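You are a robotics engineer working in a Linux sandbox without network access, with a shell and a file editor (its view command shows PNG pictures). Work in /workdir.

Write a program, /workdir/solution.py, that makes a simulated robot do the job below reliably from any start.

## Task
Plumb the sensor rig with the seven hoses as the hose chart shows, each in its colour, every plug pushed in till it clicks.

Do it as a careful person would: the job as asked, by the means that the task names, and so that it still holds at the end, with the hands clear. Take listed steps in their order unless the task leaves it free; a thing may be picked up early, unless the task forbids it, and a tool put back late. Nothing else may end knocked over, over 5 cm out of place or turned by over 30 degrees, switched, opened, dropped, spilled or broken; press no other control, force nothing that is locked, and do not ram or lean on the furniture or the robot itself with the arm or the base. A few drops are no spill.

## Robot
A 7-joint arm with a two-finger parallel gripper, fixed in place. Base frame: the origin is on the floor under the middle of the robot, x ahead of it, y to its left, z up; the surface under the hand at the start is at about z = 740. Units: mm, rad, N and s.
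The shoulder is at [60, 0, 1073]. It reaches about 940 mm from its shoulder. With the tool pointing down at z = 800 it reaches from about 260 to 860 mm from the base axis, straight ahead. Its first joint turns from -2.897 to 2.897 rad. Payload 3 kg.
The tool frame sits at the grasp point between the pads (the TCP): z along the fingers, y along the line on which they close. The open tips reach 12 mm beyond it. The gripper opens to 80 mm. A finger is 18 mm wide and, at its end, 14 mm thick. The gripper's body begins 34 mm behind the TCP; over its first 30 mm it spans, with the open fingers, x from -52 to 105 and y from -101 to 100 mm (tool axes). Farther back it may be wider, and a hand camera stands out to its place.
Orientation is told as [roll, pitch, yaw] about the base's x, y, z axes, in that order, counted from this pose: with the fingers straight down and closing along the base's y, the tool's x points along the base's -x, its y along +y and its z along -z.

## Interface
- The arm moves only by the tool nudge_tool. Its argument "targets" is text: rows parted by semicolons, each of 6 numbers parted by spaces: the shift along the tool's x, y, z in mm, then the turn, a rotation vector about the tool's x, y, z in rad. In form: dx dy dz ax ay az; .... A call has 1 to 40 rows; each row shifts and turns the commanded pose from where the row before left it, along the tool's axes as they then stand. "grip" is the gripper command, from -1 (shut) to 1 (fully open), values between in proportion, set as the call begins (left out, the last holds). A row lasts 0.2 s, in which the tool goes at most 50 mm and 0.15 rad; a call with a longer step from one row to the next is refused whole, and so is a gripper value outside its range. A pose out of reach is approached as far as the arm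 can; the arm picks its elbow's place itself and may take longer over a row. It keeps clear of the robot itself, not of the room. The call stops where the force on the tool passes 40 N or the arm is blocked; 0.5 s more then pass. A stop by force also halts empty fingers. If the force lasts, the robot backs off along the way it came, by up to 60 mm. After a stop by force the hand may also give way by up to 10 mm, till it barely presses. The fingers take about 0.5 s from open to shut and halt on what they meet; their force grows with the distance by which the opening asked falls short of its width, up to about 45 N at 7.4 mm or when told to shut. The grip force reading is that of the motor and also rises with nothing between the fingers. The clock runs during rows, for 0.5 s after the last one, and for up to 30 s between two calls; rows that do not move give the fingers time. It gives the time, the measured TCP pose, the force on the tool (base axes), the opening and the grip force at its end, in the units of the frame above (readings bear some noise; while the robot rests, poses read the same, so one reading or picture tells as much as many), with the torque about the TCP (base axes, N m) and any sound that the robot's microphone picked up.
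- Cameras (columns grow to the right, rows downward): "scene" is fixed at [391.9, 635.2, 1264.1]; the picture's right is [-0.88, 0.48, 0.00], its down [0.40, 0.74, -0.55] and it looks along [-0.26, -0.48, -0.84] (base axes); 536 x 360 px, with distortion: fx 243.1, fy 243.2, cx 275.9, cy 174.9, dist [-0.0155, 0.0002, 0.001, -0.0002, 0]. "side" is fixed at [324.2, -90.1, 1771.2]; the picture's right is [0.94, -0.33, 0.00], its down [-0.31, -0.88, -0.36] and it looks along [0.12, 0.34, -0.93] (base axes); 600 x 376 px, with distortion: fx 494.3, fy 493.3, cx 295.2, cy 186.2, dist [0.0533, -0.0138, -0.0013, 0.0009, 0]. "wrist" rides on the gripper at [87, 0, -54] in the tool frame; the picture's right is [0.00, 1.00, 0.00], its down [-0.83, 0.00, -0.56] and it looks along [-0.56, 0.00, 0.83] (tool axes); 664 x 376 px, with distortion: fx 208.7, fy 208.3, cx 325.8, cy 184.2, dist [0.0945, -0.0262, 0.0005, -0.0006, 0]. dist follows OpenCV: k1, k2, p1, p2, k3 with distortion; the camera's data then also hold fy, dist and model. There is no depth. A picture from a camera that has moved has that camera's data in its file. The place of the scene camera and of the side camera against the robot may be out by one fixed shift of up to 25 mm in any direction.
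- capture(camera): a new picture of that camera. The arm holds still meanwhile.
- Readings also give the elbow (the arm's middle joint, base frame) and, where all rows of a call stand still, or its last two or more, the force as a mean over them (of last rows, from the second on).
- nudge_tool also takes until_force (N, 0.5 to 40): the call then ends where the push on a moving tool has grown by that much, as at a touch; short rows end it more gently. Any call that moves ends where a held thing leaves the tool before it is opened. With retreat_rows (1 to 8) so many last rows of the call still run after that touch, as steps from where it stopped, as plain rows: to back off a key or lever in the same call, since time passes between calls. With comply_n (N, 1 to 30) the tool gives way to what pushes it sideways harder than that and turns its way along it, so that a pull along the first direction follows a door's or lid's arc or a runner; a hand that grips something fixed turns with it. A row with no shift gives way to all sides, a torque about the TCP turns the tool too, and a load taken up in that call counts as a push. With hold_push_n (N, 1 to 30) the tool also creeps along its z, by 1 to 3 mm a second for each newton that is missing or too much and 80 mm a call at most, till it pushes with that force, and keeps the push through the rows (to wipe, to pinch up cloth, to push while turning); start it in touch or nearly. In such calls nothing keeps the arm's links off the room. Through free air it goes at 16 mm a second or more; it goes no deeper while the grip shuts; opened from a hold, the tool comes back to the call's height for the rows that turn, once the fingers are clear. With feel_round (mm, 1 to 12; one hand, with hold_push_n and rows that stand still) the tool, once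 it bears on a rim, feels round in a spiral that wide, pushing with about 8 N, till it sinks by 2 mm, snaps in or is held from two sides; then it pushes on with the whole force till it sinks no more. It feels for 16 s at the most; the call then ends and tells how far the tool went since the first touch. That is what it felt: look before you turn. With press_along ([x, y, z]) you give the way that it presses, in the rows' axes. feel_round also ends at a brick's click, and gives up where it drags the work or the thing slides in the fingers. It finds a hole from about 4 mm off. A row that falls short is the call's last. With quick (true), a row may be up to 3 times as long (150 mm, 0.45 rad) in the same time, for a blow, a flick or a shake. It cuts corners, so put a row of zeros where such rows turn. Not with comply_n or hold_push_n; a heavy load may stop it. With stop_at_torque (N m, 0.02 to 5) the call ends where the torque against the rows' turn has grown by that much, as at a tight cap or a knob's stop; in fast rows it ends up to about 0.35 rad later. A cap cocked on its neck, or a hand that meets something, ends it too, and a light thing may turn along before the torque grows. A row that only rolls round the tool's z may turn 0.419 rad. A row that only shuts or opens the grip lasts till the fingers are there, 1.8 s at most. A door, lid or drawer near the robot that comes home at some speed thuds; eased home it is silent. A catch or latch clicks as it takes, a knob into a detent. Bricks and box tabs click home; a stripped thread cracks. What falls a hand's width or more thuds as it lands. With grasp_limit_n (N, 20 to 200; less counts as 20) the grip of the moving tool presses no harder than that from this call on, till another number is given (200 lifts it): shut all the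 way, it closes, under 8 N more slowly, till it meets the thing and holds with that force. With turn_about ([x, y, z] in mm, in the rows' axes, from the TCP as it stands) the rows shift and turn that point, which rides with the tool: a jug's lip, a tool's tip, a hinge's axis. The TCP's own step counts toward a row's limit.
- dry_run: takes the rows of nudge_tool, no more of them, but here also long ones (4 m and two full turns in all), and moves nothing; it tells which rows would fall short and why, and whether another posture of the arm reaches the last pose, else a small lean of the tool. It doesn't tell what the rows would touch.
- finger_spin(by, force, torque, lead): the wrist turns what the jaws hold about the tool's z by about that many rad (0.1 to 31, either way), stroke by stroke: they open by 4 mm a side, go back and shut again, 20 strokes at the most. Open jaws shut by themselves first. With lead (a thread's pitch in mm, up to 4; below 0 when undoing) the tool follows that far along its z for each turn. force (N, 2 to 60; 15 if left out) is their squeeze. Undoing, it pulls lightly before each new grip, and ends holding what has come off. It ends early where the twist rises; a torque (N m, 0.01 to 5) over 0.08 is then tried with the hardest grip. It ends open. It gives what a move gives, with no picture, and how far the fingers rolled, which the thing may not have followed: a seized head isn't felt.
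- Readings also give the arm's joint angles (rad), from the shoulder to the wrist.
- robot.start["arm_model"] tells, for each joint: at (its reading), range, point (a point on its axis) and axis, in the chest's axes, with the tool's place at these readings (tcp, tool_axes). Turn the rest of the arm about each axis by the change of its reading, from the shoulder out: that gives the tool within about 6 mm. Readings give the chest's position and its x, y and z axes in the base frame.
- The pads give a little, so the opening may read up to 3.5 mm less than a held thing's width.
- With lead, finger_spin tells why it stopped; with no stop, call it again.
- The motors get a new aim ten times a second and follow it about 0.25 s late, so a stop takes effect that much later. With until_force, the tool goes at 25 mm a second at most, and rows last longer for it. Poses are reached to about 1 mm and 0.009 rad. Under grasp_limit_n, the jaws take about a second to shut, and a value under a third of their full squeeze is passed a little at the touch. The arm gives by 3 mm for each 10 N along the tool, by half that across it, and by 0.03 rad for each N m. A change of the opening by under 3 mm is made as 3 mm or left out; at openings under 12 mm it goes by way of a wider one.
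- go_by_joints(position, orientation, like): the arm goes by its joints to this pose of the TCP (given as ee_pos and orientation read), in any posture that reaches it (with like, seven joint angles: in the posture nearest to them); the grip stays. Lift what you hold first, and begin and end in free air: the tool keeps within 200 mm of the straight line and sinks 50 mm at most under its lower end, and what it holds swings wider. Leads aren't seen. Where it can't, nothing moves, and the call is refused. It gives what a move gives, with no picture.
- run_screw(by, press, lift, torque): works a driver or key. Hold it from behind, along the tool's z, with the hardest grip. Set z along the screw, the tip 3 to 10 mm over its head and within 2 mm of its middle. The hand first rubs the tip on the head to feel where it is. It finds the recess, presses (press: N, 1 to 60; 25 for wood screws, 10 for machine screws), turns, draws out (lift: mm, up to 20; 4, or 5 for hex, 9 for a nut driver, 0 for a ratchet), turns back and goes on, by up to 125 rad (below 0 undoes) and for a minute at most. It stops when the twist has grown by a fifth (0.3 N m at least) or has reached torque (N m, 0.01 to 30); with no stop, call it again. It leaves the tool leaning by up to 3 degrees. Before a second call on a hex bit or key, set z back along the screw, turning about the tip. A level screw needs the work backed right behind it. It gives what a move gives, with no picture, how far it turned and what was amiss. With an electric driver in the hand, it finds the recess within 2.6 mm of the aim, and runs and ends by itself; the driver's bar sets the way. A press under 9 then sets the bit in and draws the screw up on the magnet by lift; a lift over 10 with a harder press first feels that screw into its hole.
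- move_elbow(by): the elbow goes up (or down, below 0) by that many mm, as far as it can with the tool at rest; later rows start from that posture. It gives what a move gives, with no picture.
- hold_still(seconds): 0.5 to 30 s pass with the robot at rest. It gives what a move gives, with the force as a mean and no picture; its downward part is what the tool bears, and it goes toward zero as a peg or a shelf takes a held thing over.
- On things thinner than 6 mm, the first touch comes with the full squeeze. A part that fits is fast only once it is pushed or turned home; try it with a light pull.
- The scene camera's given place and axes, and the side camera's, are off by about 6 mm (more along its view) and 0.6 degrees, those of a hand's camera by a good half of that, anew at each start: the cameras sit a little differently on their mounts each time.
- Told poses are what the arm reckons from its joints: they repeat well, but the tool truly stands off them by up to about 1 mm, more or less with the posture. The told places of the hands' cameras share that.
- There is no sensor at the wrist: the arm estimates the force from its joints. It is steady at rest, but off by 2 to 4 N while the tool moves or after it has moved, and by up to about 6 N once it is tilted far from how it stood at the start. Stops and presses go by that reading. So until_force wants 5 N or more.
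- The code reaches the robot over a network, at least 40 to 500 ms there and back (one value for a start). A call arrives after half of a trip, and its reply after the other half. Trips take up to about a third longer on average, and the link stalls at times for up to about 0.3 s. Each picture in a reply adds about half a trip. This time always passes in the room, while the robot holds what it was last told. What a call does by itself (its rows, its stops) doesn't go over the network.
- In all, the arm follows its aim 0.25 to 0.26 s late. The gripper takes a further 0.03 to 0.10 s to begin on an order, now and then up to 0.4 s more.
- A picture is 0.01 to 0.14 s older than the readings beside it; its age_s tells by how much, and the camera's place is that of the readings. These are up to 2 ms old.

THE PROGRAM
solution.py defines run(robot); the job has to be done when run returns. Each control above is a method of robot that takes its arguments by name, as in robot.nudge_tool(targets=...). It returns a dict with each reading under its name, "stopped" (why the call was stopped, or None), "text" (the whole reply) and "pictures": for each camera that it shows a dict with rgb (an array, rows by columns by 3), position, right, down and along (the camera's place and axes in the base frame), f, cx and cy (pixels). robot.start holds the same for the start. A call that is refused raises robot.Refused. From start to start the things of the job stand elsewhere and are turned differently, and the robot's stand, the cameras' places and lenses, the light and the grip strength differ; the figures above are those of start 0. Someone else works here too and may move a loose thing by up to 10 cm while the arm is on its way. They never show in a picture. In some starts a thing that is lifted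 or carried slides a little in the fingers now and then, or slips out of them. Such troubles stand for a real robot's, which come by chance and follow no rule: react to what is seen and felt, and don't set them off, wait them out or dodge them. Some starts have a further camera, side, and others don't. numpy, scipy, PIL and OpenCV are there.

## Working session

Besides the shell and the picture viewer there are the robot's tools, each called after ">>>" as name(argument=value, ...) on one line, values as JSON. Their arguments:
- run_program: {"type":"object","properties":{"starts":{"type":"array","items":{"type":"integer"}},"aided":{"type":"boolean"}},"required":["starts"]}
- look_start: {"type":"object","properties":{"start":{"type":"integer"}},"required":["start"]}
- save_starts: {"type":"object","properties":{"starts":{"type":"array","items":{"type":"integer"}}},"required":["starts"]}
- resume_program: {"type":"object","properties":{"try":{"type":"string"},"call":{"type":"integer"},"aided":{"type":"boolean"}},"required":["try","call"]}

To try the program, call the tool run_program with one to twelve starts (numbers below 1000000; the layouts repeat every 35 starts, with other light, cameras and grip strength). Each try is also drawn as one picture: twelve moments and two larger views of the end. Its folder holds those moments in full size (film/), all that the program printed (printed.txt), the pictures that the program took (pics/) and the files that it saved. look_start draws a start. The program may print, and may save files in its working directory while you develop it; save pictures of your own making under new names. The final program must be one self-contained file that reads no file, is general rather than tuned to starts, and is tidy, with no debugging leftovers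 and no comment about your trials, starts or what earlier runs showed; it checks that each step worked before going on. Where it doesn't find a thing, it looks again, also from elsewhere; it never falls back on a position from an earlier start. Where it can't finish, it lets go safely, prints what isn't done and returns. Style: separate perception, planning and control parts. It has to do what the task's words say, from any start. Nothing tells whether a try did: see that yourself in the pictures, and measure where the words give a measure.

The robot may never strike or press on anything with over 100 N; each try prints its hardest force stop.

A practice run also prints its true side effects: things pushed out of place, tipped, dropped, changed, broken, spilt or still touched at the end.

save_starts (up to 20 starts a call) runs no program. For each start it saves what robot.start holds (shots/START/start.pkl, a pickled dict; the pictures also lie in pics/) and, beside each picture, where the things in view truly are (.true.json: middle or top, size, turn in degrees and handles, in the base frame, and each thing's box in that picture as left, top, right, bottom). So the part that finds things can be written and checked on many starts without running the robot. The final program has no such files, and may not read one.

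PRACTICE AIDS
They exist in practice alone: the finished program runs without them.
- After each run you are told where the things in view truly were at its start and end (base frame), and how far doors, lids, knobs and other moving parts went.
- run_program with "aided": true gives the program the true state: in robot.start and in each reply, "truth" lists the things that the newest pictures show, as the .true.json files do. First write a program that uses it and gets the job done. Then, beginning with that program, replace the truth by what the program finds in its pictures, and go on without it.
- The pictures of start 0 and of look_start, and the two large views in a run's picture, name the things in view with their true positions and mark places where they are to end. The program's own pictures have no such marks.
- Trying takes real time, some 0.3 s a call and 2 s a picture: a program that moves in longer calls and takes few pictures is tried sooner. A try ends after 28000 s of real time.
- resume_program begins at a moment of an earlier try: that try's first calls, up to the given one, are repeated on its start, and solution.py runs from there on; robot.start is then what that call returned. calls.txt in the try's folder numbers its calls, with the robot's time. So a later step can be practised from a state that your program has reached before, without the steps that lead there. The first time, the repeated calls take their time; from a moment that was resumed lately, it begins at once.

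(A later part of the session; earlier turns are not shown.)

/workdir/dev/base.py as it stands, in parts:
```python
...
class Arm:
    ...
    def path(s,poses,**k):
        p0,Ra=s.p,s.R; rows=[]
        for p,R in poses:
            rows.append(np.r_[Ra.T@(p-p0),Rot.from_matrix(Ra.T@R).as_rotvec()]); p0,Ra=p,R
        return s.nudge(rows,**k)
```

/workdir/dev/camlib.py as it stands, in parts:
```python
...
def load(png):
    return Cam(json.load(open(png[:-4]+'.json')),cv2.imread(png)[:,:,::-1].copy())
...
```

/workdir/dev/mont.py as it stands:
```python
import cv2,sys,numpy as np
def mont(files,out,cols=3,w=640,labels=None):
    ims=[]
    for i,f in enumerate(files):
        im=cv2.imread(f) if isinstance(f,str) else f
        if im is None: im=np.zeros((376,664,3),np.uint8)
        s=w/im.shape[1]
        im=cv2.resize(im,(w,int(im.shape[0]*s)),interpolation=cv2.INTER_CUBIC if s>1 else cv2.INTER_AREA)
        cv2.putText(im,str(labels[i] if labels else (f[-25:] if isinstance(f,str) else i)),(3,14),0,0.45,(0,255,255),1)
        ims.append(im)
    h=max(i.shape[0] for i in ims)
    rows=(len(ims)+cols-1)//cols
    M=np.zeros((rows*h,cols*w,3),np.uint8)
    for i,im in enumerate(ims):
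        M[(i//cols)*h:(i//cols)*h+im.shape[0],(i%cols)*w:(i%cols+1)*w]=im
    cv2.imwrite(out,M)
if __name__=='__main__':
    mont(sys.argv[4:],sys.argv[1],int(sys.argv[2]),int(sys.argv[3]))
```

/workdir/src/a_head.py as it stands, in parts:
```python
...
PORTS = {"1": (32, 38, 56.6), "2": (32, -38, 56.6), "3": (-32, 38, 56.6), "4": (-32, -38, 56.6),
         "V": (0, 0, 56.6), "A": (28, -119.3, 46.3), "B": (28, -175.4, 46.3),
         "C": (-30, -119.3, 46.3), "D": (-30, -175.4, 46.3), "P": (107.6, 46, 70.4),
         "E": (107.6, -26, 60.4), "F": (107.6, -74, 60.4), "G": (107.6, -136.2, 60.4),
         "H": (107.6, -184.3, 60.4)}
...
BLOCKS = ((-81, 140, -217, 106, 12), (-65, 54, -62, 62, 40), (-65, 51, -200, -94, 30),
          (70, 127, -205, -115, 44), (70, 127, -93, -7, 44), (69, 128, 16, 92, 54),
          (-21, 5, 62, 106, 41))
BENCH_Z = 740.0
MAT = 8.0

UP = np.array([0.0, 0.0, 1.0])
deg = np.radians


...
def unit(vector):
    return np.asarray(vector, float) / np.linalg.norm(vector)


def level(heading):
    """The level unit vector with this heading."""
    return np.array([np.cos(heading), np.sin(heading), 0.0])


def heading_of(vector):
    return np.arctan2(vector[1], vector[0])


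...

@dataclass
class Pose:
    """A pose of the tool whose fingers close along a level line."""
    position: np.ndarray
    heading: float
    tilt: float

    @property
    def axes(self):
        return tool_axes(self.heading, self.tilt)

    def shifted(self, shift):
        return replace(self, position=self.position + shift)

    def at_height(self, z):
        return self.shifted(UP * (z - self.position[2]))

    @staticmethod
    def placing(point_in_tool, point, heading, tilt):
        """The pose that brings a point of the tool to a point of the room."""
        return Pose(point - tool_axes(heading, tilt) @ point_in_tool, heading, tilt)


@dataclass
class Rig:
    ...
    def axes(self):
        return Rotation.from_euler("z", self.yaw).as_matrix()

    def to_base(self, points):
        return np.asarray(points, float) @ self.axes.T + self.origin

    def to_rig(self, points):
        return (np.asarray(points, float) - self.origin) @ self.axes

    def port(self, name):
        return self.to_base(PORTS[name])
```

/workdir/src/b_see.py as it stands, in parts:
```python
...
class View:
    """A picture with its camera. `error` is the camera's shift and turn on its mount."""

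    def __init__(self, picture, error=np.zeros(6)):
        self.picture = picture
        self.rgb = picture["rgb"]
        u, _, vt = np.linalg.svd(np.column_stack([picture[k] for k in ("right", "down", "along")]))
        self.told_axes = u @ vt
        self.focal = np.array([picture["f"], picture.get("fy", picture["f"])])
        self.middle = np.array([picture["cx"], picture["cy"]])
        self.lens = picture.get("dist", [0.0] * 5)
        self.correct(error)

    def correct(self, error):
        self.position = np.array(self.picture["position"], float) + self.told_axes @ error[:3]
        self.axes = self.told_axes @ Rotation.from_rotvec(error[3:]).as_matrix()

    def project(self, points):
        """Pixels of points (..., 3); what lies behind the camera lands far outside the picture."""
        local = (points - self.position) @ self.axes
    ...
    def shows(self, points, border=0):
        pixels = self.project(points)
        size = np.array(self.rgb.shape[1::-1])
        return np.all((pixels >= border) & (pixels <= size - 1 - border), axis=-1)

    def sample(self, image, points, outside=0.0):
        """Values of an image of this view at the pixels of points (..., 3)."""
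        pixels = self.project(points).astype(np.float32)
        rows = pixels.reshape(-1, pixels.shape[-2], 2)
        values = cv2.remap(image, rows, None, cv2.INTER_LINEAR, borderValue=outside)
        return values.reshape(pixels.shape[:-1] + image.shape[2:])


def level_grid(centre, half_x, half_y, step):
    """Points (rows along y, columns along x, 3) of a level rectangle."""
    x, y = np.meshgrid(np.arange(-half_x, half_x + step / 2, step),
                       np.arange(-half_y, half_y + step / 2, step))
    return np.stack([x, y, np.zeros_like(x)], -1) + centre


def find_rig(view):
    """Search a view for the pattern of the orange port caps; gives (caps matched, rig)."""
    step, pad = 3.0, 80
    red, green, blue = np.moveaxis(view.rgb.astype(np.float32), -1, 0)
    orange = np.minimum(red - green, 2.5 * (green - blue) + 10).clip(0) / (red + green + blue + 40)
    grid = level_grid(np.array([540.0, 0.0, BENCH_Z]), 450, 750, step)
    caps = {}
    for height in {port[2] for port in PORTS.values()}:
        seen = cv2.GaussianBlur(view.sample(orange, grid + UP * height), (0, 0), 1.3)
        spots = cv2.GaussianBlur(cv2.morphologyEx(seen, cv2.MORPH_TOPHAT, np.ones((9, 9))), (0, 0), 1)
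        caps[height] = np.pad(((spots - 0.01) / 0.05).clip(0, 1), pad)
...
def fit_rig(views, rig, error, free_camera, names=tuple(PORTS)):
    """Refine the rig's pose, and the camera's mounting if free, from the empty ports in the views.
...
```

```bash
cd /workdir; ls -d runs/*|tail -8; cat runs/*_start29/printed.txt | head -c 5000; for d in $(ls -d runs/*|tail -8); do grep -h "^Rig" $d/printed.txt; done
```

```text
runs/011_start10
runs/011_start12
runs/011_start19
runs/011_start22
runs/011_start26
runs/011_start29
runs/011_start33
runs/011_start5
[(13.8, array([699., -99., 740.]), -18), (12.6, array([672., -93., 740.]), -16), (12.0, array([ 693., -117.,  740.]), -18)] 1.293449232
{'stopped': None, 'text': 'every row is in reach', 'every row is in reach': '', 'truth': [{'name': 'red hose', 'centre': [641.0, 198.0, 751.0], 'corners': [[612.0, 128.0, 754.0], [650.0, 122.0, 754.0], [665.0, 254.0, 750.0], [634.0, 260.0, 750.0]], 'top_z': 755.0}, {'name': 'red hose plug', 'centre': [609.0, 110.0, 754.0], 'size': [13.0, 13.0, 42.0], 'yaw': -9.0, 'tilt': 90, 'foot_top_z': [748.0, 761.0]}, {'name': 'red hose plug', 'centre': [647.0, 104.0, 754.0], 'size': [13.0, 13.0, 42.0], 'yaw': 172.0, 'tilt': 90, 'foot_top_z': [748.0, 761.0]}, {'name': 'white hose', 'centre': [729.0, -503.0, 751.0], 'corners': [[711.0, -430.0, 754.0], [717.0, -566.0, 750.0], [746.0, -564.0, 750.0], [749.0, -430.0, 754.0]], 'top_z': 755.0}, {'name': 'white hose plug', 'centre': [711.0, -411.0, 754.0], 'size': [13.0, 13.0, 42.0], 'yaw': -179.0, 'tilt': 90, 'foot_top_z': [748.0, 761.0]}, {'name': 'white hose plug', 'centre': [749.0, -411.0, 754.0], 'size': [13.0, 13.0, 42.0], 'yaw': -1.0, 'tilt': 90, 'foot_top_z': [748.0, 761.0]}, {'name': 'white hose', 'centre': [639.0, -503.0, 751.0], 'corners': [[621.0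, -430.0, 754.0], [627.0, -566.0, 750.0], [656.0, -563.0, 750.0], [659.0, -430.0, 754.0]], 'top_z': 755.0}, {'name': 'white hose plug', 'centre': [621.0, -411.0, 754.0], 'size': [13.0, 13.0, 42.0], 'yaw': -179.0, 'tilt': 90, 'foot_top_z': [748.0, 761.0]}, {'name': 'white hose plug', 'centre': [659.0, -411.0, 754.0], 'size': [13.0, 13.0, 42.0], 'yaw': -1.0, 'tilt': 90, 'foot_top_z': [748.0, 761.0]}, {'name': 'white hose', 'centre': [549.0, -503.0, 751.0], 'corners': [[531.0, -429.0, 754.0], [537.0, -565.0, 750.0], [566.0, -563.0, 750.0], [569.0, -429.0, 754.0]], 'top_z': 755.0}, {'name': 'white hose plug', 'centre': [531.0, -410.0, 754.0], 'size': [13.0, 13.0, 42.0], 'yaw': -179.0, 'tilt': 90, 'foot_top_z': [748.0, 761.0]}, {'name': 'white hose plug', 'centre': [569.0, -411.0, 754.0], 'size': [13.0, 13.0, 42.0], 'yaw': -1.0, 'tilt': 90, 'foot_top_z': [748.0, 761.0]}, {'name': 'yellow hose', 'centre': [570.0, 208.0, 751.0], 'corners': [[541.0, 139.0, 754.0], [578.0, 133.0, 754.0], [591.0, 263.0, 750.0], [563.0, 269.0, 750.0]], 'top_z': 755.0}, {'name': 'yellow hose plug', 'centre': [538.0, 120.0, 754.0], 'size': [13.0, 13.0, 42.0], 'yaw': 173.0, 'tilt': 90, 'foot_top_z': [748.0, 761.0]}, {'name': 'yellow hose plug', 'centre': [575.0, 114.0, 754.0], 'size': [13.0, 13.0, 42.0], 'yaw': 173.0, 'tilt': 90, 'foot_top_z': [748.0, 761.0]}, {'name': 'green hose', 'centre': [784.0, 176.0, 751.0], 'corners': [[754.0, 107.0, 754.0], [792.0, 101.0, 754.0], [803.0, 234.0, 750.0], [778.0, 236.0, 750.0]], 'top_z': 755.0}], 'pictures': {}}
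{'stopped': None, 'text': 'would fall short: row 4, 5, 6 (row 4: the arm is stretched; short by 43.0 mm and 0.0 rad; no clear posture reaches the last pose from here)', 'would fall short': 'row 4, 5, 6 (row 4: the arm is stretched; short by 43.0 mm and 0.0 rad; no clear posture reaches the last pose from here)', 'truth': [{'name': 'red hose', 'centre': [641.0, 198.0, 751.0], 'corners': [[612.0, 128.0, 754.0], [650.0, 122.0, 754.0], [665.0, 254.0, 750.0], [634.0, 260.0, 750.0]], 'top_z': 755.0}, {'name': 'red hose plug', 'centre': [609.0, 110.0, 754.0], 'size': [13.0, 13.0, 42.0], 'yaw': -9.0, 'tilt': 90, 'foot_top_z': [748.0, 761.0]}, {'name': 'red hose plug', 'centre': [647.0, 104.0, 754.0], 'size': [13.0, 13.0, 42.0], 'yaw': 172.0, 'tilt': 90, 'foot_top_z': [748.0, 761.0]}, {'name': 'white hose', 'centre': [729.0, -503.0, 751.0], 'corners': [[711.0, -430.0, 754.0], [717.0, -566.0, 750.0], [746.0, -564.0, 750.0], [749.0, -430.0, 754.0]], 'top_z': 755.0}, {'name': 'white hose plug', 'centre': [711.0, -411.0, 754.0], 'size': [13.0, 13.0, 42.0], 'yaw': -179.0, 'tilt': 90, 'foot_top_z': [748.0, 761.0]}, {'name': 'white hose plug', 'centre': [749.0, -411.0, 754.0], 'size': [13.0, 13.0, 42.0], 'yaw': -1.0, 'tilt': 90, 'foot_top_z': [748.0, 761.0]}, {'name': 'white hose', 'centre': [639.0, -503.0, 751.0], 'corners': [[621.0, -430.0, 754.0], [627.0, -566.0, 750.0], [656.0, -563.0, 750.0], [659.0, -430.0, 754.0]], 'top_z': 755.0}, {'name': 'white hose plug', 'centre': [621.0, -411.0, 754.0], 'size': [13.0, 13.0, 42.0], 'yaw': -179.0, 'tilt': 90, 'foot_top_z': [748.0, 761.0]}, {'name': 'white hose plug', 'centre': [659.0, -411.0, 754.0], 'size': [13.0, 13.0, 42.0], 'yaw': -1.0, 'tilt': 90, 'foot_top_z': [748.0, 761.0]}, {'name': 'white hose', 'centre': [549.0, -503.0, 751.0], 'corners':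 [[531.0, -429.0, 754.0], [537.0, -565.0, 750.0], [566.0, -563.0, 750.0], [569.0, -429.0, 754.0]], 'top_z': 755.0}, {'name': 'white hose plug', 'centre': [531.0, -410.0, 754.0], 'size': [13.0, 13.0, 42.0], 'yaw': -179.0, 'tilt': 90, 'foot_top_z': [748.0, 761.0]}, {'name': 'white hose plug', 'centre': [569.0, -411.0, 754.0], 'size': [13.0, 13.0, 42.0], 'yaw': -1.0, 'tilt': 90, 'foot_top_z': [748.0, 761Rig(origin=array([ 526.97541379, -136.95646008,  737.90643212]), yaw=np.float64(0.03133113402903548)) [-4.2973e+00  3.1821e+00 -5.6586e+00 -3.7000e-03  6.1000e-03 -5.1000e-03] 44 0.805504561
Rig(origin=array([527.80507693, 223.86736878, 739.09495545]), yaw=np.float64(0.868775725997981)) [-1.0302e+00  1.2632e+00  3.5102e+00  5.0000e-03  3.5000e-03  7.0000e-03] 47 0.780024681
Rig(origin=array([514.5496675 , 331.36383129, 738.53909217]), yaw=np.float64(0.7158710488589634)) [ 1.2600e-01  3.6879e+00 -4.6955e+00 -1.2000e-03  1.9000e-03 -5.5000e-03] 43 0.6528345120000001
Rig(origin=array([502.20270573, 338.96986522, 738.84252199]), yaw=np.float64(1.0718062703866742)) [ 2.391   1.5728  0.9615 -0.0052  0.008   0.0032] 48 0.7948057669999999
Rig(origin=array([461.79186622, 300.77789242, 738.69167684]), yaw=np.float64(1.0266483007204492)) [ 4.5300e-02 -1.6072e+00 -5.0690e-01  1.5000e-03  2.1000e-03  1.1000e-03] 48 0.6855462599999997
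Rig(origin=array([ 681.74085676, -102.35723884,  738.56994949]), yaw=np.float64(-0.30268961913724934)) [ 9.5120e-01  1.5297e+00 -8.4492e+00  5.6000e-03  9.0000e-04  2.7000e-03] 50 0.7805157029999998
Rig(origin=array([402.30401262, 265.60868881, 738.00985405]), yaw=np.float64(0.8446999337515088)) [-0.0975  1.0123 -1.1604  0.0021  0.      0.0025] 48 0.700229752
Rig(origin=array([ 451.7476685 , -101.17261363,  738.38812684]), yaw=np.float64(0.013535773716892761)) [-2.8863  0.6099 -0.0544  0.0045  0.0068 -0.013 ] 49 0.6945392830000001
```

```bash
cd /workdir && cat > dev/lib.py <<'EOF'
import sys,pickle,glob,json,time; sys.path.insert(0,'/workdir/dev')
for f in ('a_head','b_see'): exec(open('/workdir/src/%s.py'%f).read())
from mont import mont
def bgr(x): return np.ascontiguousarray(x[:,:,::-1])
EOF
python3 - <<'EOF'
exec(open('/workdir/dev/lib.py').read())
ims=[]
for s in (5,10,26):
    L=pickle.load(open(f'/workdir/runs/011_start{s}/log.pkl','rb'))
    ims+=[bgr(L['mats'][i]['rgb']) for i in (1,2)]+[bgr(L['cal'][3]['rgb'])]
mont(ims,'view/a.png',3,600)
EOF
```

```text
(no output)
```

View /workdir/view/a.png

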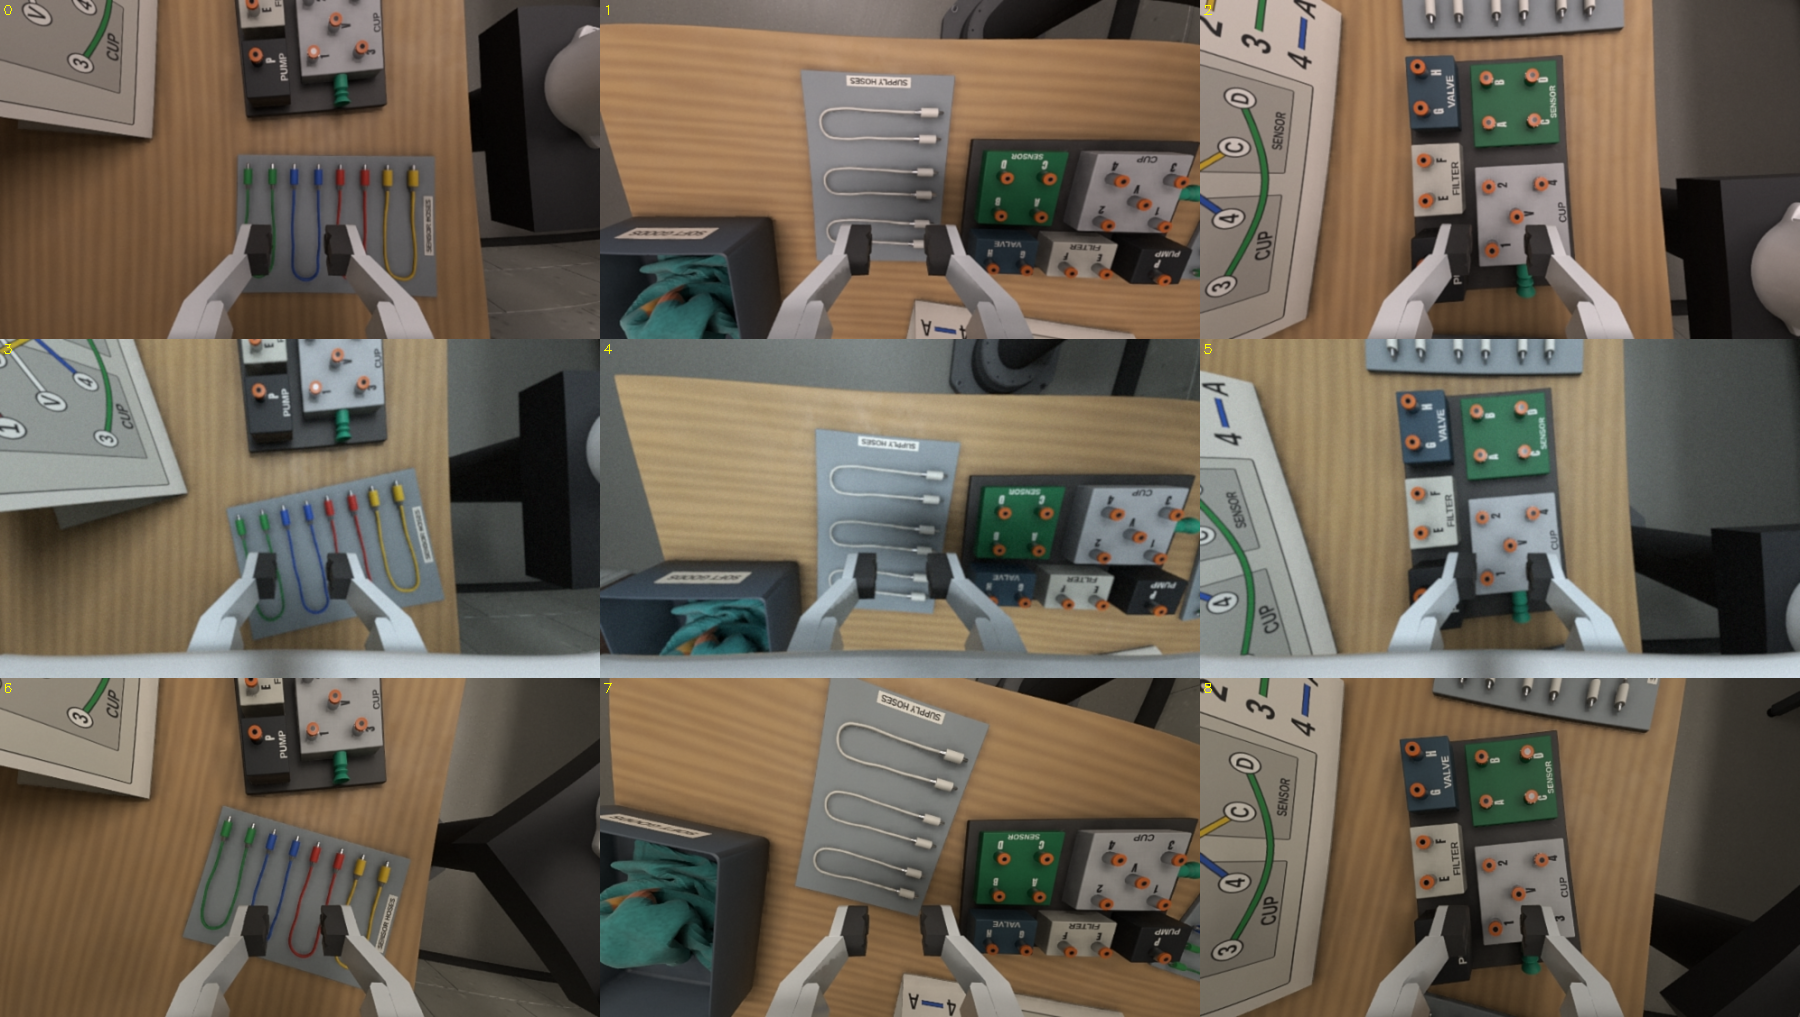

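```bash
cd /workdir && sed -i 's/56\.6/55/g; s/46\.3/45/g; s/70\.4/69/g; s/60\.4/59/g' src/a_head.py && python3 - <<'EOF'
exec(open('/workdir/dev/lib.py').read())
np.set_printoptions(precision=2,suppress=True,linewidth=200)
for s in (5,10,12,19,26,29,33,22):
    L=pickle.load(open(f'/workdir/runs/011_start{s}/log.pkl','rb'))
    V=[View(p) for p in L['cal']]; rig,e,n=fit_rig(V,Rig(*L['rig']),np.zeros(6),True)
    for v in V: v.correct(e)
    L['rig']=(rig.origin,rig.yaw); L['e']=e; pickle.dump(L,open(f'/workdir/runs/011_start{s}/log.pkl','wb'))
    def med(views,P):
        x=np.concatenate([v.sample(v.rgb.astype(np.float32),P[None]).reshape(-1,3) for v in views]); return np.median(x[x.sum(1)>0],0)
    cup=med(V,rig.to_base(level_grid(np.array([0,0,40.]),50,50,5).reshape(-1,3))); g=cup.mean()/cup
    M=[View(p,e) for p in L['mats']]; out=[]
    T=[t for t in L['truth'] if 'plug' in t['name']]
    for col,vs in (('red',M[:2]),('yellow',M[:2]),('white',M[2:])):
        P=np.array([t['centre'] for t in T if t['name'].startswith(col)],float); out.append((col,(med(vs,P)*g).astype(int)))
        if col=='red':
            d=(P[1]-P[0])/38; d*=np.sign(d@rig.axes[:,0]); f=P[np.argmax(P@d)]
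            out+=[('blue',(med(vs,f+np.outer([34,72],d))*g).astype(int)),('green',(med(vs,f+np.outer([106,144],d))*g).astype(int))]
        if col=='white': out.append(('mat',(med(vs,(P[::2]+P[1::2])/2)*g).astype(int)))
    out+=[('wood',(med(V,rig.to_base([(-100,l,0) for l in range(-200,100,20)]))*g).astype(int)),('cap',(med(V,np.array([rig.port(n)+[5.5,0,0] for n in PORTS]))*g).astype(int)),('sens',(med(V,rig.to_base([(0,l,30) for l in range(-190,-100,10)]))*g).astype(int)),('valve',(med(V,rig.to_base([(115,l,44) for l in range(-170,-150,3)]))*g).astype(int))]
    print(s,round(rig.origin[2],1),cup.astype(int),*['%s%s'%o for o in out], V[0].focal[0],V[0].middle)
EOF
```

```text
5 739.8 [111  99  97] red[114  35  30] blue[ 34  62 127] green[37 98 53] yellow[128 109  27] white[160 166 161] mat[110 121 126] wood[136 117  87] cap[135  79  46] sens[42 91 64] valve[42 58 69] 208.7 [325.8 184.2]
10 739.3 [102 103 105] red[151  52  47] blue[ 47  80 157] green[ 41 108  61] yellow[175 151  45] white[185 193 188] mat[111 124 129] wood[152 132 101] cap[145  86  57] sens[ 49 102  74] valve[49 67 79] 208.7 [325.8 184.2]
12 740.5 [106  98  90] red[140  54  49] blue[ 45  74 142] green[ 41 106  59] yellow[159 139  40] white[151 158 158] mat[ 89  98 102] wood[136 118  89] cap[126  73  43] sens[45 93 66] valve[48 66 76] 208.7 [325.8 184.2]
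19 739.9 [154 147 142] red[198  66  58] blue[ 61 102 197] green[ 66 163  90] yellow[211 177  50] white[243 254 255] mat[160 175 183] wood[207 179 137] cap[211 129  76] sens[ 72 143 102] valve[ 77  99 113] 208.7 [325.8 184.2]
26 740.1 [112 101  95] red[120  38  31] blue[ 38  64 128] green[38 98 53] yellow[125 107  26] white[160 169 164] mat[ 97 109 112] wood[121 105  78] cap[128  75  39] sens[35 79 53] valve[36 52 61] 208.7 [325.8 184.2]
29 740.0 [106 106 104] red[152  50  44] blue[ 43  74 151] green[ 47 120  66] yellow[172 148  43] white[194 198 194] mat[ 92 101 106] wood[147 125  95] cap[151  88  51] sens[48 98 71] valve[49 66 78] 208.7 [325.8 184.2]
33 739.4 [89 83 82] red[111  34  31] blue[ 36  61 119] green[32 85 47] yellow[125 107  28] white[149 156 152] mat[ 97 106 111] wood[117 100  76] cap[122  70  38] sens[37 79 57] valve[38 51 61] 208.7 [325.8 184.2]
22 740.2 [131 125 123] red[171  59  53] blue[ 52  89 175] green[ 51 135  73] yellow[182 158  45] white[220 230 226] mat[134 149 155] wood[164 143 109] cap[157  94  54] sens[ 48 110  76] valve[60 81 93] 208.7 [325.8 184.2]
```

```bash
cd /workdir && python3 - <<'EOF'
import re
s=open('src/b_see.py').read()
s=s.replace('''    """A picture with its camera. `error` is the camera's shift and turn on its mount."""

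    def __init__(self, picture, error=np.zeros(6)):
        self.picture = picture
        self.rgb = picture["rgb"]
''','''    """A picture with its camera.

    `error` is the camera's shift and turn on its mount, `gains` undo its colour cast, and
    `covers` are the corner points of the bodies that ride in front of it.
    """

    def __init__(self, picture, error=np.zeros(6), gains=np.ones(3), covers=()):
        self.picture, self.gains, self.covers = picture, gains, covers
        self.rgb = picture["rgb"]
        self._likeness = {}
''')
s=s.replace('''        return values.reshape(pixels.shape[:-1] + image.shape[2:])
''','''        return values.reshape(pixels.shape[:-1] + image.shape[2:])

    def likeness(self, colour):
        """An image that is about 1 higher on a hose of this colour than around it; NaN if covered."""
        if colour not in self._likeness:
            rgb = cv2.GaussianBlur(self.rgb * self.gains, (0, 0), 0.6).astype(np.float32)
            r, g, b = np.moveaxis(rgb / (rgb.sum(-1, keepdims=True) + 12), -1, 0)
            if colour == "white":
                image = np.log(rgb.min(-1) + 25) / 0.35
            else:
                image = {"red": (r - g - 0.17) / 0.22, "yellow": (np.minimum(r, g) - b - 0.09) / 0.18,
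                         "blue": (b - g - 0.06) / 0.2, "green": (g - np.maximum(r, b) - 0.08) / 0.14}[colour].clip(0, 1.1)
            for corners in self.covers:
                cv2.fillConvexPoly(image, cv2.convexHull(self.project(corners).astype(np.int32)), float("nan"))
            self._likeness[colour] = image
        return self._likeness[colour]

    def colour_at(self, colour, points):
        return self.sample(self.likeness(colour), points, np.nan)
''')
s+='''def colour_gains(views, rig):
    """The factors that make the top of the rig's grey block read neutral."""
    top = rig.to_base(level_grid(UP * BLOCKS[1][4], 50, 50, 5))
    pixels = np.concatenate([view.sample(view.rgb, top)[view.shows(top)] for view in views])
    grey = np.median(pixels, axis=0)
    return grey.mean() / grey


def known_mean(values, axis=None, unknown=np.nan):
    """The mean of the values that are not NaN."""
    known = np.isfinite(values)
    count = known.sum(axis)
    return np.where(count > 0, np.where(known, values, 0).sum(axis) / np.maximum(count, 1), unknown)


def barrel_outline(plug, eye, grow):
    """Points on the outline of a barrel, enlarged by `grow`, as seen from `eye`.

    Gives four rows: the two sides, then the end at the tip and the end at the hose.
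    """
    ray = unit(plug.centre - eye)
    side = unit(np.cross(plug.axis, ray))
    bulge = np.cross(plug.axis, side) * np.sign(plug.axis @ ray)
    along = np.outer(np.linspace(-9.5, 9.5, 6), plug.axis)
    angles = deg([-58, -48, -38, 38, 48, 58])
    radius, half = BARREL_RADIUS + grow, BARREL_HALF + grow
    end = half * plug.axis + radius * (np.outer(np.sin(angles), side) + np.outer(np.cos(angles), bulge))
    return plug.centre + np.stack([along + radius * side, along - radius * side, end, -end])


def outline_contrasts(view, colour, plug, width):
    """How much more of the colour lies inside than outside the four parts of a plug's outline."""
    rings = np.stack([barrel_outline(plug, view.position, grow) for grow in (-width, width)])
    inner, outer = view.colour_at(colour, rings)
    return known_mean((inner - outer).clip(-0.5, 1.5), axis=1)


def hose_behind(views, colour, plug):
    """How clearly a hose leaves the end of the plug that is taken for its rear."""
    scores = []
    for view in views:
        side = unit(np.cross(plug.axis, plug.centre - view.position))
        behind = plug.centre - np.outer([24, 27, 30, 33, 36], plug.axis)
        fan = view.colour_at(colour, behind[:, None] + np.outer(np.arange(-9, 9.1, 1.5), side))
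        scores.append(known_mean(fan[:, 2:-2].max(axis=1) - np.median(fan, axis=1)))
    return known_mean(np.array(scores), unknown=0.0)


def fit_plug(views, colour, guess, rests_at=None):
    """Fit a plug to its outlines in the views, lying flat at the height `rests_at` if that is given."""
    def plug_at(values):
        rise, z = (0.0, rests_at) if rests_at is not None else (values[3] / 12, values[4])
        return Plug(np.r_[values[:2], z], level(values[2] / 12) * np.cos(rise) + UP * np.sin(rise))

    def contrasts(values, width):
        return known_mean(np.array([outline_contrasts(view, colour, plug_at(values), width) for view in views]), 0, 0.0)

    values = np.r_[guess.centre[:2], 12 * heading_of(guess.axis), 12 * np.arcsin(guess.axis[2]), guess.centre[2]]
    values = values[:3 if rests_at is not None else 5]
    for width in (2.2, 1.2):
        simplex = values + np.vstack([np.zeros(len(values)), np.eye(len(values)) * width])
        values = minimize(lambda trial: -contrasts(trial, width).mean(), values, method="Nelder-Mead",
                          options={"initial_simplex": simplex, "xatol": 0.1, "fatol": 0.003}).x
    plug = plug_at(values)
    parts = contrasts(values, 2.2)
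    turned = replace(plug, axis=-plug.axis)
    if hose_behind(views, colour, turned) > hose_behind(views, colour, plug):
        plug = turned
    return replace(plug, score=float(parts.mean() + parts.min()) / 2)


def barrel_kernels(angle, step):
    """Averaging kernels for three strips inside a flat barrel and four strips around it."""
    grid = level_grid(np.zeros(3), 20, 20, step)
    along, across = grid @ level(angle), grid @ level(angle + np.pi / 2)

    def strip(along_at, along_half, across_at, across_half):
        weights = ((along_half - np.abs(along - along_at)) / step + 0.5).clip(0, 1)
        weights *= ((across_half - np.abs(across - across_at)) / step + 0.5).clip(0, 1)
        return (weights / weights.sum()).astype(np.float32)

    return ([strip(0, 9, offset, 1.5) for offset in (-3.7, 0, 3.7)],
            [strip(0, 9, offset, 1.5) for offset in (-10, 10)]
            + [(strip(end, 2, -6, 1.5) + strip(end, 2, 6, 1.5)) / 2 for end in (-17.5, 17.5)])


def barrel_guesses(views, colour, centre, reach, heights):
    """Rough places of barrels around a point, the likeliest first."""
    step = 2.0
    angles = deg(np.arange(0, 180, 15))
    kernels = [barrel_kernels(angle, step) for angle in angles]
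    grid = level_grid(centre * [1, 1, 0], reach + 20, reach + 20, step)
    scores = np.zeros((len(heights), len(angles)) + grid.shape[:2], np.float32)
    for i, height in enumerate(heights):
        maps = [view.colour_at(colour, grid + UP * height) for view in views]
        seen = [cv2.erode(np.isfinite(m).astype(np.uint8), np.ones((11, 11)), borderValue=0) for m in maps]
        for image, valid in zip(maps, seen):
            image = np.nan_to_num(image, nan=float(known_mean(image, unknown=0.0)))
            for j, (inside, around) in enumerate(kernels):
                contrast = (np.min([cv2.filter2D(image, -1, kernel) for kernel in inside], axis=0)
                            - np.max([cv2.filter2D(image, -1, kernel) for kernel in around], axis=0))
                scores[i, j] += contrast.clip(-0.3, 1) * valid
        scores[i] /= np.maximum(np.sum(seen, axis=0), 1 if len(heights) < 3 else 2)
    best = scores.max(axis=(0, 1))
    guesses = []
    while len(guesses) < 10:
        _, score, _, (column, row) = cv2.minMaxLoc(best)
        if score < 0.12:
            break
        i, j = np.unravel_index(scores[:, :, row, column].argmax(), scores.shape[:2])
        guesses.append(Plug(grid[row, column] + UP * heights[i], level(angles[j]), score))
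        cv2.circle(best, (column, row), 6, 0.0, -1)
    return guesses


'''
open('src/b_see.py','w').write(s)
s=open('src/a_head.py').read()
s=s.replace('''MAT = 8.0
''','''MAT = 8.0

# A plug is measured from the middle of its coloured barrel.
BARREL_RADIUS, BARREL_HALF, TIP = 6.5, 12.0, 22.0
''')
s+='''@dataclass
class Plug:
    """The middle of a plug's barrel and the direction of its tip."""
    centre: np.ndarray
    axis: np.ndarray
    score: float = 0.0


def prism(profile, y_from, y_to):
    return np.array([(x, y, z) for x, z in profile for y in (y_from, y_to)], float)


def finger_corners(opening):
    """Corner points of the two fingers in the tool's frame."""
    half = opening / 2
    finger = np.vstack([prism([(-9, 12), (9, 12)], half, half + 14), prism([(-11, -34), (11, -34)], half, half + 36)])
    return [finger, finger * [1, -1, 1]]


PALM = prism([(21, -34), (-21, -34), (32, -95), (-32, -95), (32, -126), (-32, -126)], -102, 102)


'''
open('src/a_head.py','w').write(s)
EOF
cat > dev/t_det.py <<'EOF'
exec(open('/workdir/dev/lib.py').read())
np.set_printoptions(precision=1,suppress=True,linewidth=200)
def covers(p,w=28):
    R=np.column_stack([p[k] for k in ('right','down','along')]); C=np.column_stack([[0,1,0],[-0.83,0,-0.56],[-0.56,0,0.83]]); C/=np.linalg.norm(C,axis=0)
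    T=R@C.T; t=np.array(p['position'])-T@[87,0,-54]
    return [c@T.T+t for c in finger_corners(w)+[prism([(22,-33),(22,-60),(-21,-33)],-70,70)]]
for s in (5,10,12,19,26,29,33,22):
    L=pickle.load(open(f'/workdir/runs/011_start{s}/log.pkl','rb')); rig=Rig(*L['rig']); e=L['e']
    g=colour_gains([View(p,e) for p in L['cal']],rig)
    M=[View(p,e,g,covers(p)) for p in L['mats']]
    if s==10: cv2.imwrite('view/a.png',np.hstack([np.nan_to_num((M[2].likeness('white')-12)*60),np.nan_to_num(M[1].likeness('green')*200,nan=100)]))
    T=[t for t in L['truth'] if 'plug' in t['name']]
    for col in ('red','yellow','blue','green','white'):
        vs=M[2:] if col=='white' else M[:2]; t=time.process_time()
        G=barrel_guesses(vs,col,rig.to_base((0,-330 if col=='white' else 190,0)),190,[754.5]); t1=time.process_time()
        out=[]
        for gs in G:
            p=fit_plug(vs,col,gs,754.5); P=[np.array(t['centre']) for t in T if t['name'].startswith(col)]
            d=min([p.centre+p.axis-q for q in P],key=np.linalg.norm) if P else np.zeros(3)
            out.append('%.2f/%.2f/%.2f%s%s'%(gs.score,p.score,hose_behind(vs,col,p),'' if p.axis@(rig.origin-p.centre)>0 else 'REV','X%s'%rig.to_rig(p.centre)[:2].round() if np.linalg.norm(d)>6 else '(%.1f,%.1f)'%(d@p.axis,np.cross(p.axis,d)[2]) if P else ''))
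        print(s,col,'%.1f %.1f'%(t1-t,time.process_time()-t1),*out)
EOF
python3 dev/t_det.py
```

```text
5 red 0.5 0.0
5 yellow 0.5 0.1 0.87/0.85/0.00REV(-0.9,1.2)
5 blue 0.5 0.0
5 green 0.5 0.1 0.17/0.11/0.00REV
5 white 0.5 0.7 1.00/0.37/0.12REVX[   7. -159.] 1.00/0.40/0.42X[  78. -152.] 0.81/0.25/0.73X[  76. -132.] 0.80/1.21/0.92(-0.5,2.6) 0.76/0.51/0.20REVX[  15. -160.] 0.72/1.26/0.73(-0.9,3.0) 0.68/0.26/0.27REVX[ -50. -168.] 0.61/1.27/0.69(-1.1,2.9) 0.48/0.65/0.58REVX[-158. -387.] 0.47/0.50/0.09REVX[  39. -179.]
10 red 0.5 0.0
10 yellow 0.5 0.1 0.80/0.72/0.45(0.2,-0.2)
10 blue 0.5 0.0
10 green 0.5 0.1 0.14/0.06/0.09REV
10 white 0.5 1.0 1.00/0.33/0.41REVX[  15. -174.] 0.88/1.15/0.74(0.7,1.3) 0.79/1.10/0.06REV(1.0,-0.9) 0.74/0.49/0.10REVX[  20. -161.] 0.72/0.45/0.09X[ -40. -161.] 0.52/0.55/0.52X[-124. -333.] 0.48/0.47/0.41REVX[-127. -373.] 0.43/1.15/0.74(0.7,1.2) 0.42/0.28/0.43X[-124. -302.] 0.39/0.38/0.11REVX[  30. -158.]
12 red 0.5 0.0
12 yellow 0.5 0.2 0.81/0.80/0.00REV(3.5,-0.2) 0.16/0.04/0.00REVX[-48. 174.]
12 blue 0.5 0.0
12 green 0.4 0.0 0.19/0.18/0.00
12 white 0.4 0.5 1.00/0.12/0.08REVX[  14. -167.] 0.98/0.21/0.14REVX[  20. -112.] 0.85/0.29/0.13REVX[ -43. -161.] 0.72/1.00/0.91(2.1,-0.0) 0.57/0.91/0.15X[ -38. -207.] 0.49/0.82/0.25REVX[ -54. -207.] 0.46/0.89/0.31X[ -22. -207.] 0.38/0.23/0.64REVX[-150. -367.] 0.31/0.23/0.10REVX[ 26. -95.] 0.31/0.57/0.88X[ 34. -96.]
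19 red 0.3 0.1 0.75/0.25/0.00REV(3.3,1.1) 0.73/0.28/0.41(-1.3,-0.5)
19 yellow 0.3 0.3 0.84/0.70/0.59(1.3,-1.2) 0.81/0.72/0.59(0.8,-0.4) 0.22/0.12/0.51X[-204.  272.] 0.19/0.08/0.18REVX[-198.  272.] 0.19/0.10/0.60REVX[-160.  251.] 0.15/0.06/0.26REVX[-158.  270.] 0.13/0.08/0.49REVX[-156.  287.]
19 blue 0.3 0.0
19 green 0.3 0.1 0.14/0.19/0.07REV
19 white 0.4 0.5 1.00/0.29/0.22REVX[   4. -170.] 1.00/0.36/0.19REVX[  15. -101.] 0.93/0.21/0.33REVX[ -46. -168.] 0.65/0.97/0.65(0.8,1.6) 0.62/0.31/0.38REVX[ -47. -101.] 0.59/0.67/0.18REVX[  16. -160.] 0.58/0.90/0.61(-0.2,1.6) 0.38/0.35/0.04X[ -32. -254.] 0.36/0.70/0.49REVX[  -8. -207.] 0.36/0.69/0.31REVX[ -49. -206.]
26 red 0.3 0.0
26 yellow 0.3 0.0
26 blue 0.4 0.0
26 green 0.4 0.0 0.17/0.24/0.06REV
26 white 0.4 0.6 1.00/0.54/0.03X[  11. -178.] 1.00/1.21/0.09REVX[  82. -134.] 0.98/0.16/0.73REVX[  11. -110.] 0.83/0.25/0.18REVX[ -43. -162.] 0.80/1.31/0.04REV(1.0,-0.7) 0.78/1.25/0.85(0.4,1.2) 0.71/1.32/0.97(1.0,1.6) 0.58/1.30/0.90(1.1,1.7) 0.57/0.50/0.16REVX[  17. -159.] 0.56/1.26/0.87(0.3,1.2)
29 red 0.3 0.2 0.86/0.58/0.44(-0.3,-0.2) 0.84/0.33/0.60(-3.2,0.4) 0.16/0.08/0.25REVX[-137.  218.] 0.13/0.07/0.09REVX[-139.  233.]
29 yellow 0.3 0.5 0.87/0.74/0.56(-1.7,1.0) 0.84/0.80/0.72(-1.5,0.5) 0.23/0.13/0.63REVX[-208.  207.] 0.21/0.04/0.00REVX[-215.  257.] 0.20/0.08/0.59X[-221.  290.] 0.19/0.10/0.21REVX[-209.  222.] 0.19/0.01/0.21X[-221.  277.] 0.18/0.04/0.00REVX[-218.  307.] 0.18/0.10/0.57X[-170.  229.] 0.18/0.07/0.38REVX[-174.  271.]
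29 blue 0.3 0.1 0.22/0.07/0.00REV
29 green 0.3 0.1 0.14/0.06/0.06REV
29 white 0.4 0.6 1.00/0.55/0.08REVX[  14. -179.] 0.63/0.33/1.62REVX[ -39. -177.] 0.60/0.27/0.18X[  11. -157.] 0.58/0.58/0.12REVX[  20. -160.] 0.37/0.65/0.40REVX[  -8. -207.] 0.35/0.68/1.61REVX[ -57. -143.] 0.30/0.18/0.50X[-226. -252.] 0.29/0.38/0.35X[-228. -280.] 0.28/0.46/0.52X[ -32. -207.] 0.25/0.46/0.18REVX[ -47. -208.]
33 red 0.3 0.0
33 yellow 0.3 0.0 0.91/0.83/0.00REV(0.5,0.4)
33 blue 0.3 0.0
33 green 0.3 0.0 0.18/0.19/0.00
33 white 0.3 0.5 1.00/0.64/0.18REVX[  18. -160.] 0.97/0.28/0.20REVX[  79. -152.] 0.93/0.30/0.89X[  78. -133.] 0.82/1.26/0.80(-0.0,2.1) 0.73/1.19/0.09REV(1.4,-0.9) 0.68/0.16/0.35X[  89. -170.] 0.67/0.34/0.49X[  10. -102.] 0.65/1.20/0.86(0.1,1.5) 0.50/0.18/0.57REVX[ -48. -169.] 0.48/0.74/0.18REVX[ -30. -208.]
22 red 0.3 0.0
22 yellow 0.3 0.0
22 blue 0.3 0.0
22 green 0.3 0.1 0.13/0.05/0.07REV
22 white 0.4 0.5 1.00/0.55/0.21REVX[ -44. -178.] 1.00/0.24/0.60REVX[  13. -116.] 0.82/1.34/0.96(-0.2,-0.0) 0.81/1.25/1.03(-0.1,0.2) 0.75/1.32/0.91(-0.1,0.7) 0.59/0.50/0.16REVX[ -36. -160.] 0.50/0.97/1.34REVX[ -55. -142.] 0.39/0.81/0.26REVX[ -50. -207.] 0.34/0.69/0.15X[ -33. -206.] 0.34/0.36/0.62X[ 42. -94.][ WARN:0@3.625] global loadsave.cpp:1063 imwrite_ Unsupported depth image for selected encoder is fallbacked to CV_8U.
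```

View /workdir/view/a.png

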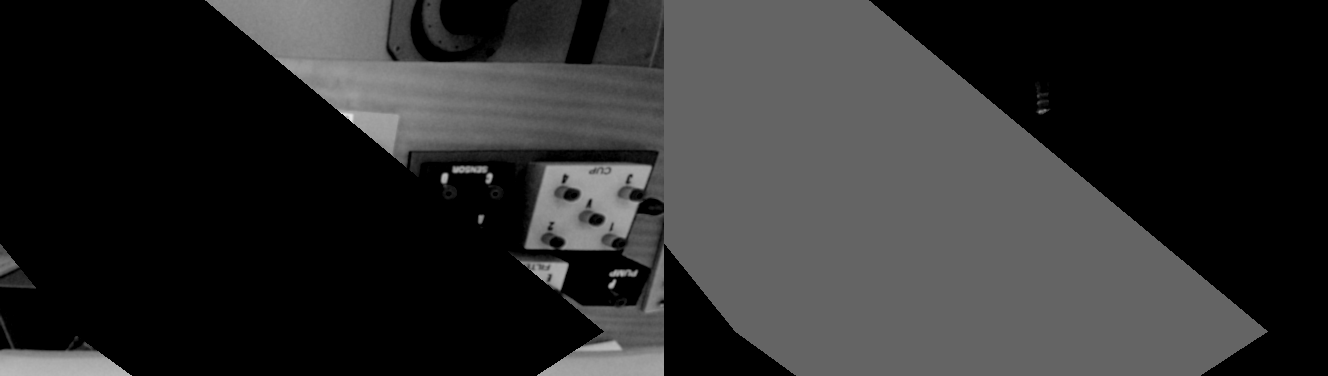

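```bash
cd /workdir && python3 - <<'EOF'
s=open('src/b_see.py').read()
s=s.replace('''                cv2.fillConvexPoly(image, cv2.convexHull(self.project(corners).astype(np.int32)), float("nan"))
''','''                pixels = self.project(corners).astype(np.int32)
                cv2.fillConvexPoly(image, cv2.convexHull(pixels[pixels[:, 0] > -1000]), float("nan"))
''')
s=s.replace('''def outline_contrasts(view, colour, plug, width):
    """How much more of the colour lies inside than outside the four parts of a plug's outline."""
    rings = np.stack([barrel_outline(plug, view.position, grow) for grow in (-width, width)])
    inner, outer = view.colour_at(colour, rings)
    return known_mean((inner - outer).clip(-0.5, 1.5), axis=1)
''','''def outline_contrasts(view, colour, plug, width):
    """How much more of the colour lies inside than outside the four parts of a plug's outline."""
    rings = np.stack([barrel_outline(plug, view.position, grow) for grow in (-width, width)])
    inner, outer = view.colour_at(colour, rings)
    return known_mean((inner - outer).clip(-0.5, 1.5), axis=1)


def barrel_score(views, colour, plug):
    """How well the views show an evenly coloured barrel, set off all round, at this place."""
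    scores = []
    for view in views:
        inside = view.colour_at(colour, np.concatenate([barrel_outline(plug, view.position, g) for g in (-3, -5.5)]))
        around = view.colour_at(colour, barrel_outline(plug, view.position, 2.5))
        if np.isfinite(inside).all() and np.isfinite(around).mean() > 0.7:
            dimmest, brightest = np.percentile(inside, [15, 85])
            set_off = min(1.0, dimmest - np.nanpercentile(around, 75))
            scores.append(set_off - max(0.0, brightest - dimmest - 0.6))
    return float(np.mean(scores)) if scores else 0.0
''')
s=s.replace('''    parts = contrasts(values, 2.2)
''','')
s=s.replace('score=float(parts.mean() + parts.min()) / 2)','score=barrel_score(views, colour, plug))')
s=s.replace('def barrel_guesses(views, colour, centre, reach, heights):','def barrel_guesses(views, colour, rig, centre, reach, heights):')
s=s.replace('''        scores[i] /= np.maximum(np.sum(seen, axis=0), 1 if len(heights) < 3 else 2)
''','''        scores[i] /= np.maximum(np.sum(seen, axis=0), 1 if len(heights) < 3 else 2)
        scores[i][rig.floor(grid) > height - 3] = 0
''')
open('src/b_see.py','w').write(s)
s=open('src/a_head.py').read()
s=s.replace('''        return self.to_base(PORTS[name])
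''','''        return self.to_base(PORTS[name])

    def floor(self, points):
        """The height of the bench or of the rig's blocks under points."""
        x, y, _ = np.moveaxis(self.to_rig(points), -1, 0)
        tops = [top * ((x > x0) & (x < x1) & (y > y0) & (y < y1)) for x0, x1, y0, y1, top in BLOCKS]
        return self.origin[2] + np.max(tops, axis=0)
''')
open('src/a_head.py','w').write(s)
s=open('dev/t_det.py').read()
s=s.replace("[prism([(22,-33),(22,-60),(-21,-33)],-70,70)]","[np.array([(x,y,z) for x,z in ((22,-33),(22,-45),(-21,-33)) for y in range(-100,101,10)],float)]").replace('barrel_guesses(vs,col,','barrel_guesses(vs,col,rig,').replace("            out.append(","            if p.score>0.1 or 'X' not in ('X' if np.linalg.norm(d)>6 else '') and P: out.append(")
open('dev/t_det.py','w').write(s)
EOF
python3 dev/t_det.py 2>&1
```

```text
Traceback (most recent call last):
  File "/workdir/dev/t_det.py", line 15, in <module>
    G=barrel_guesses(vs,col,rig,rig.to_base((0,-330 if col=='white' else 190,0)),190,[754.5]); t1=time.process_time()
  File "<string>", line 279, in barrel_guesses
IndexError: boolean index did not match indexed array along axis 0; size of axis is 12 but size of corresponding boolean axis is 211
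```

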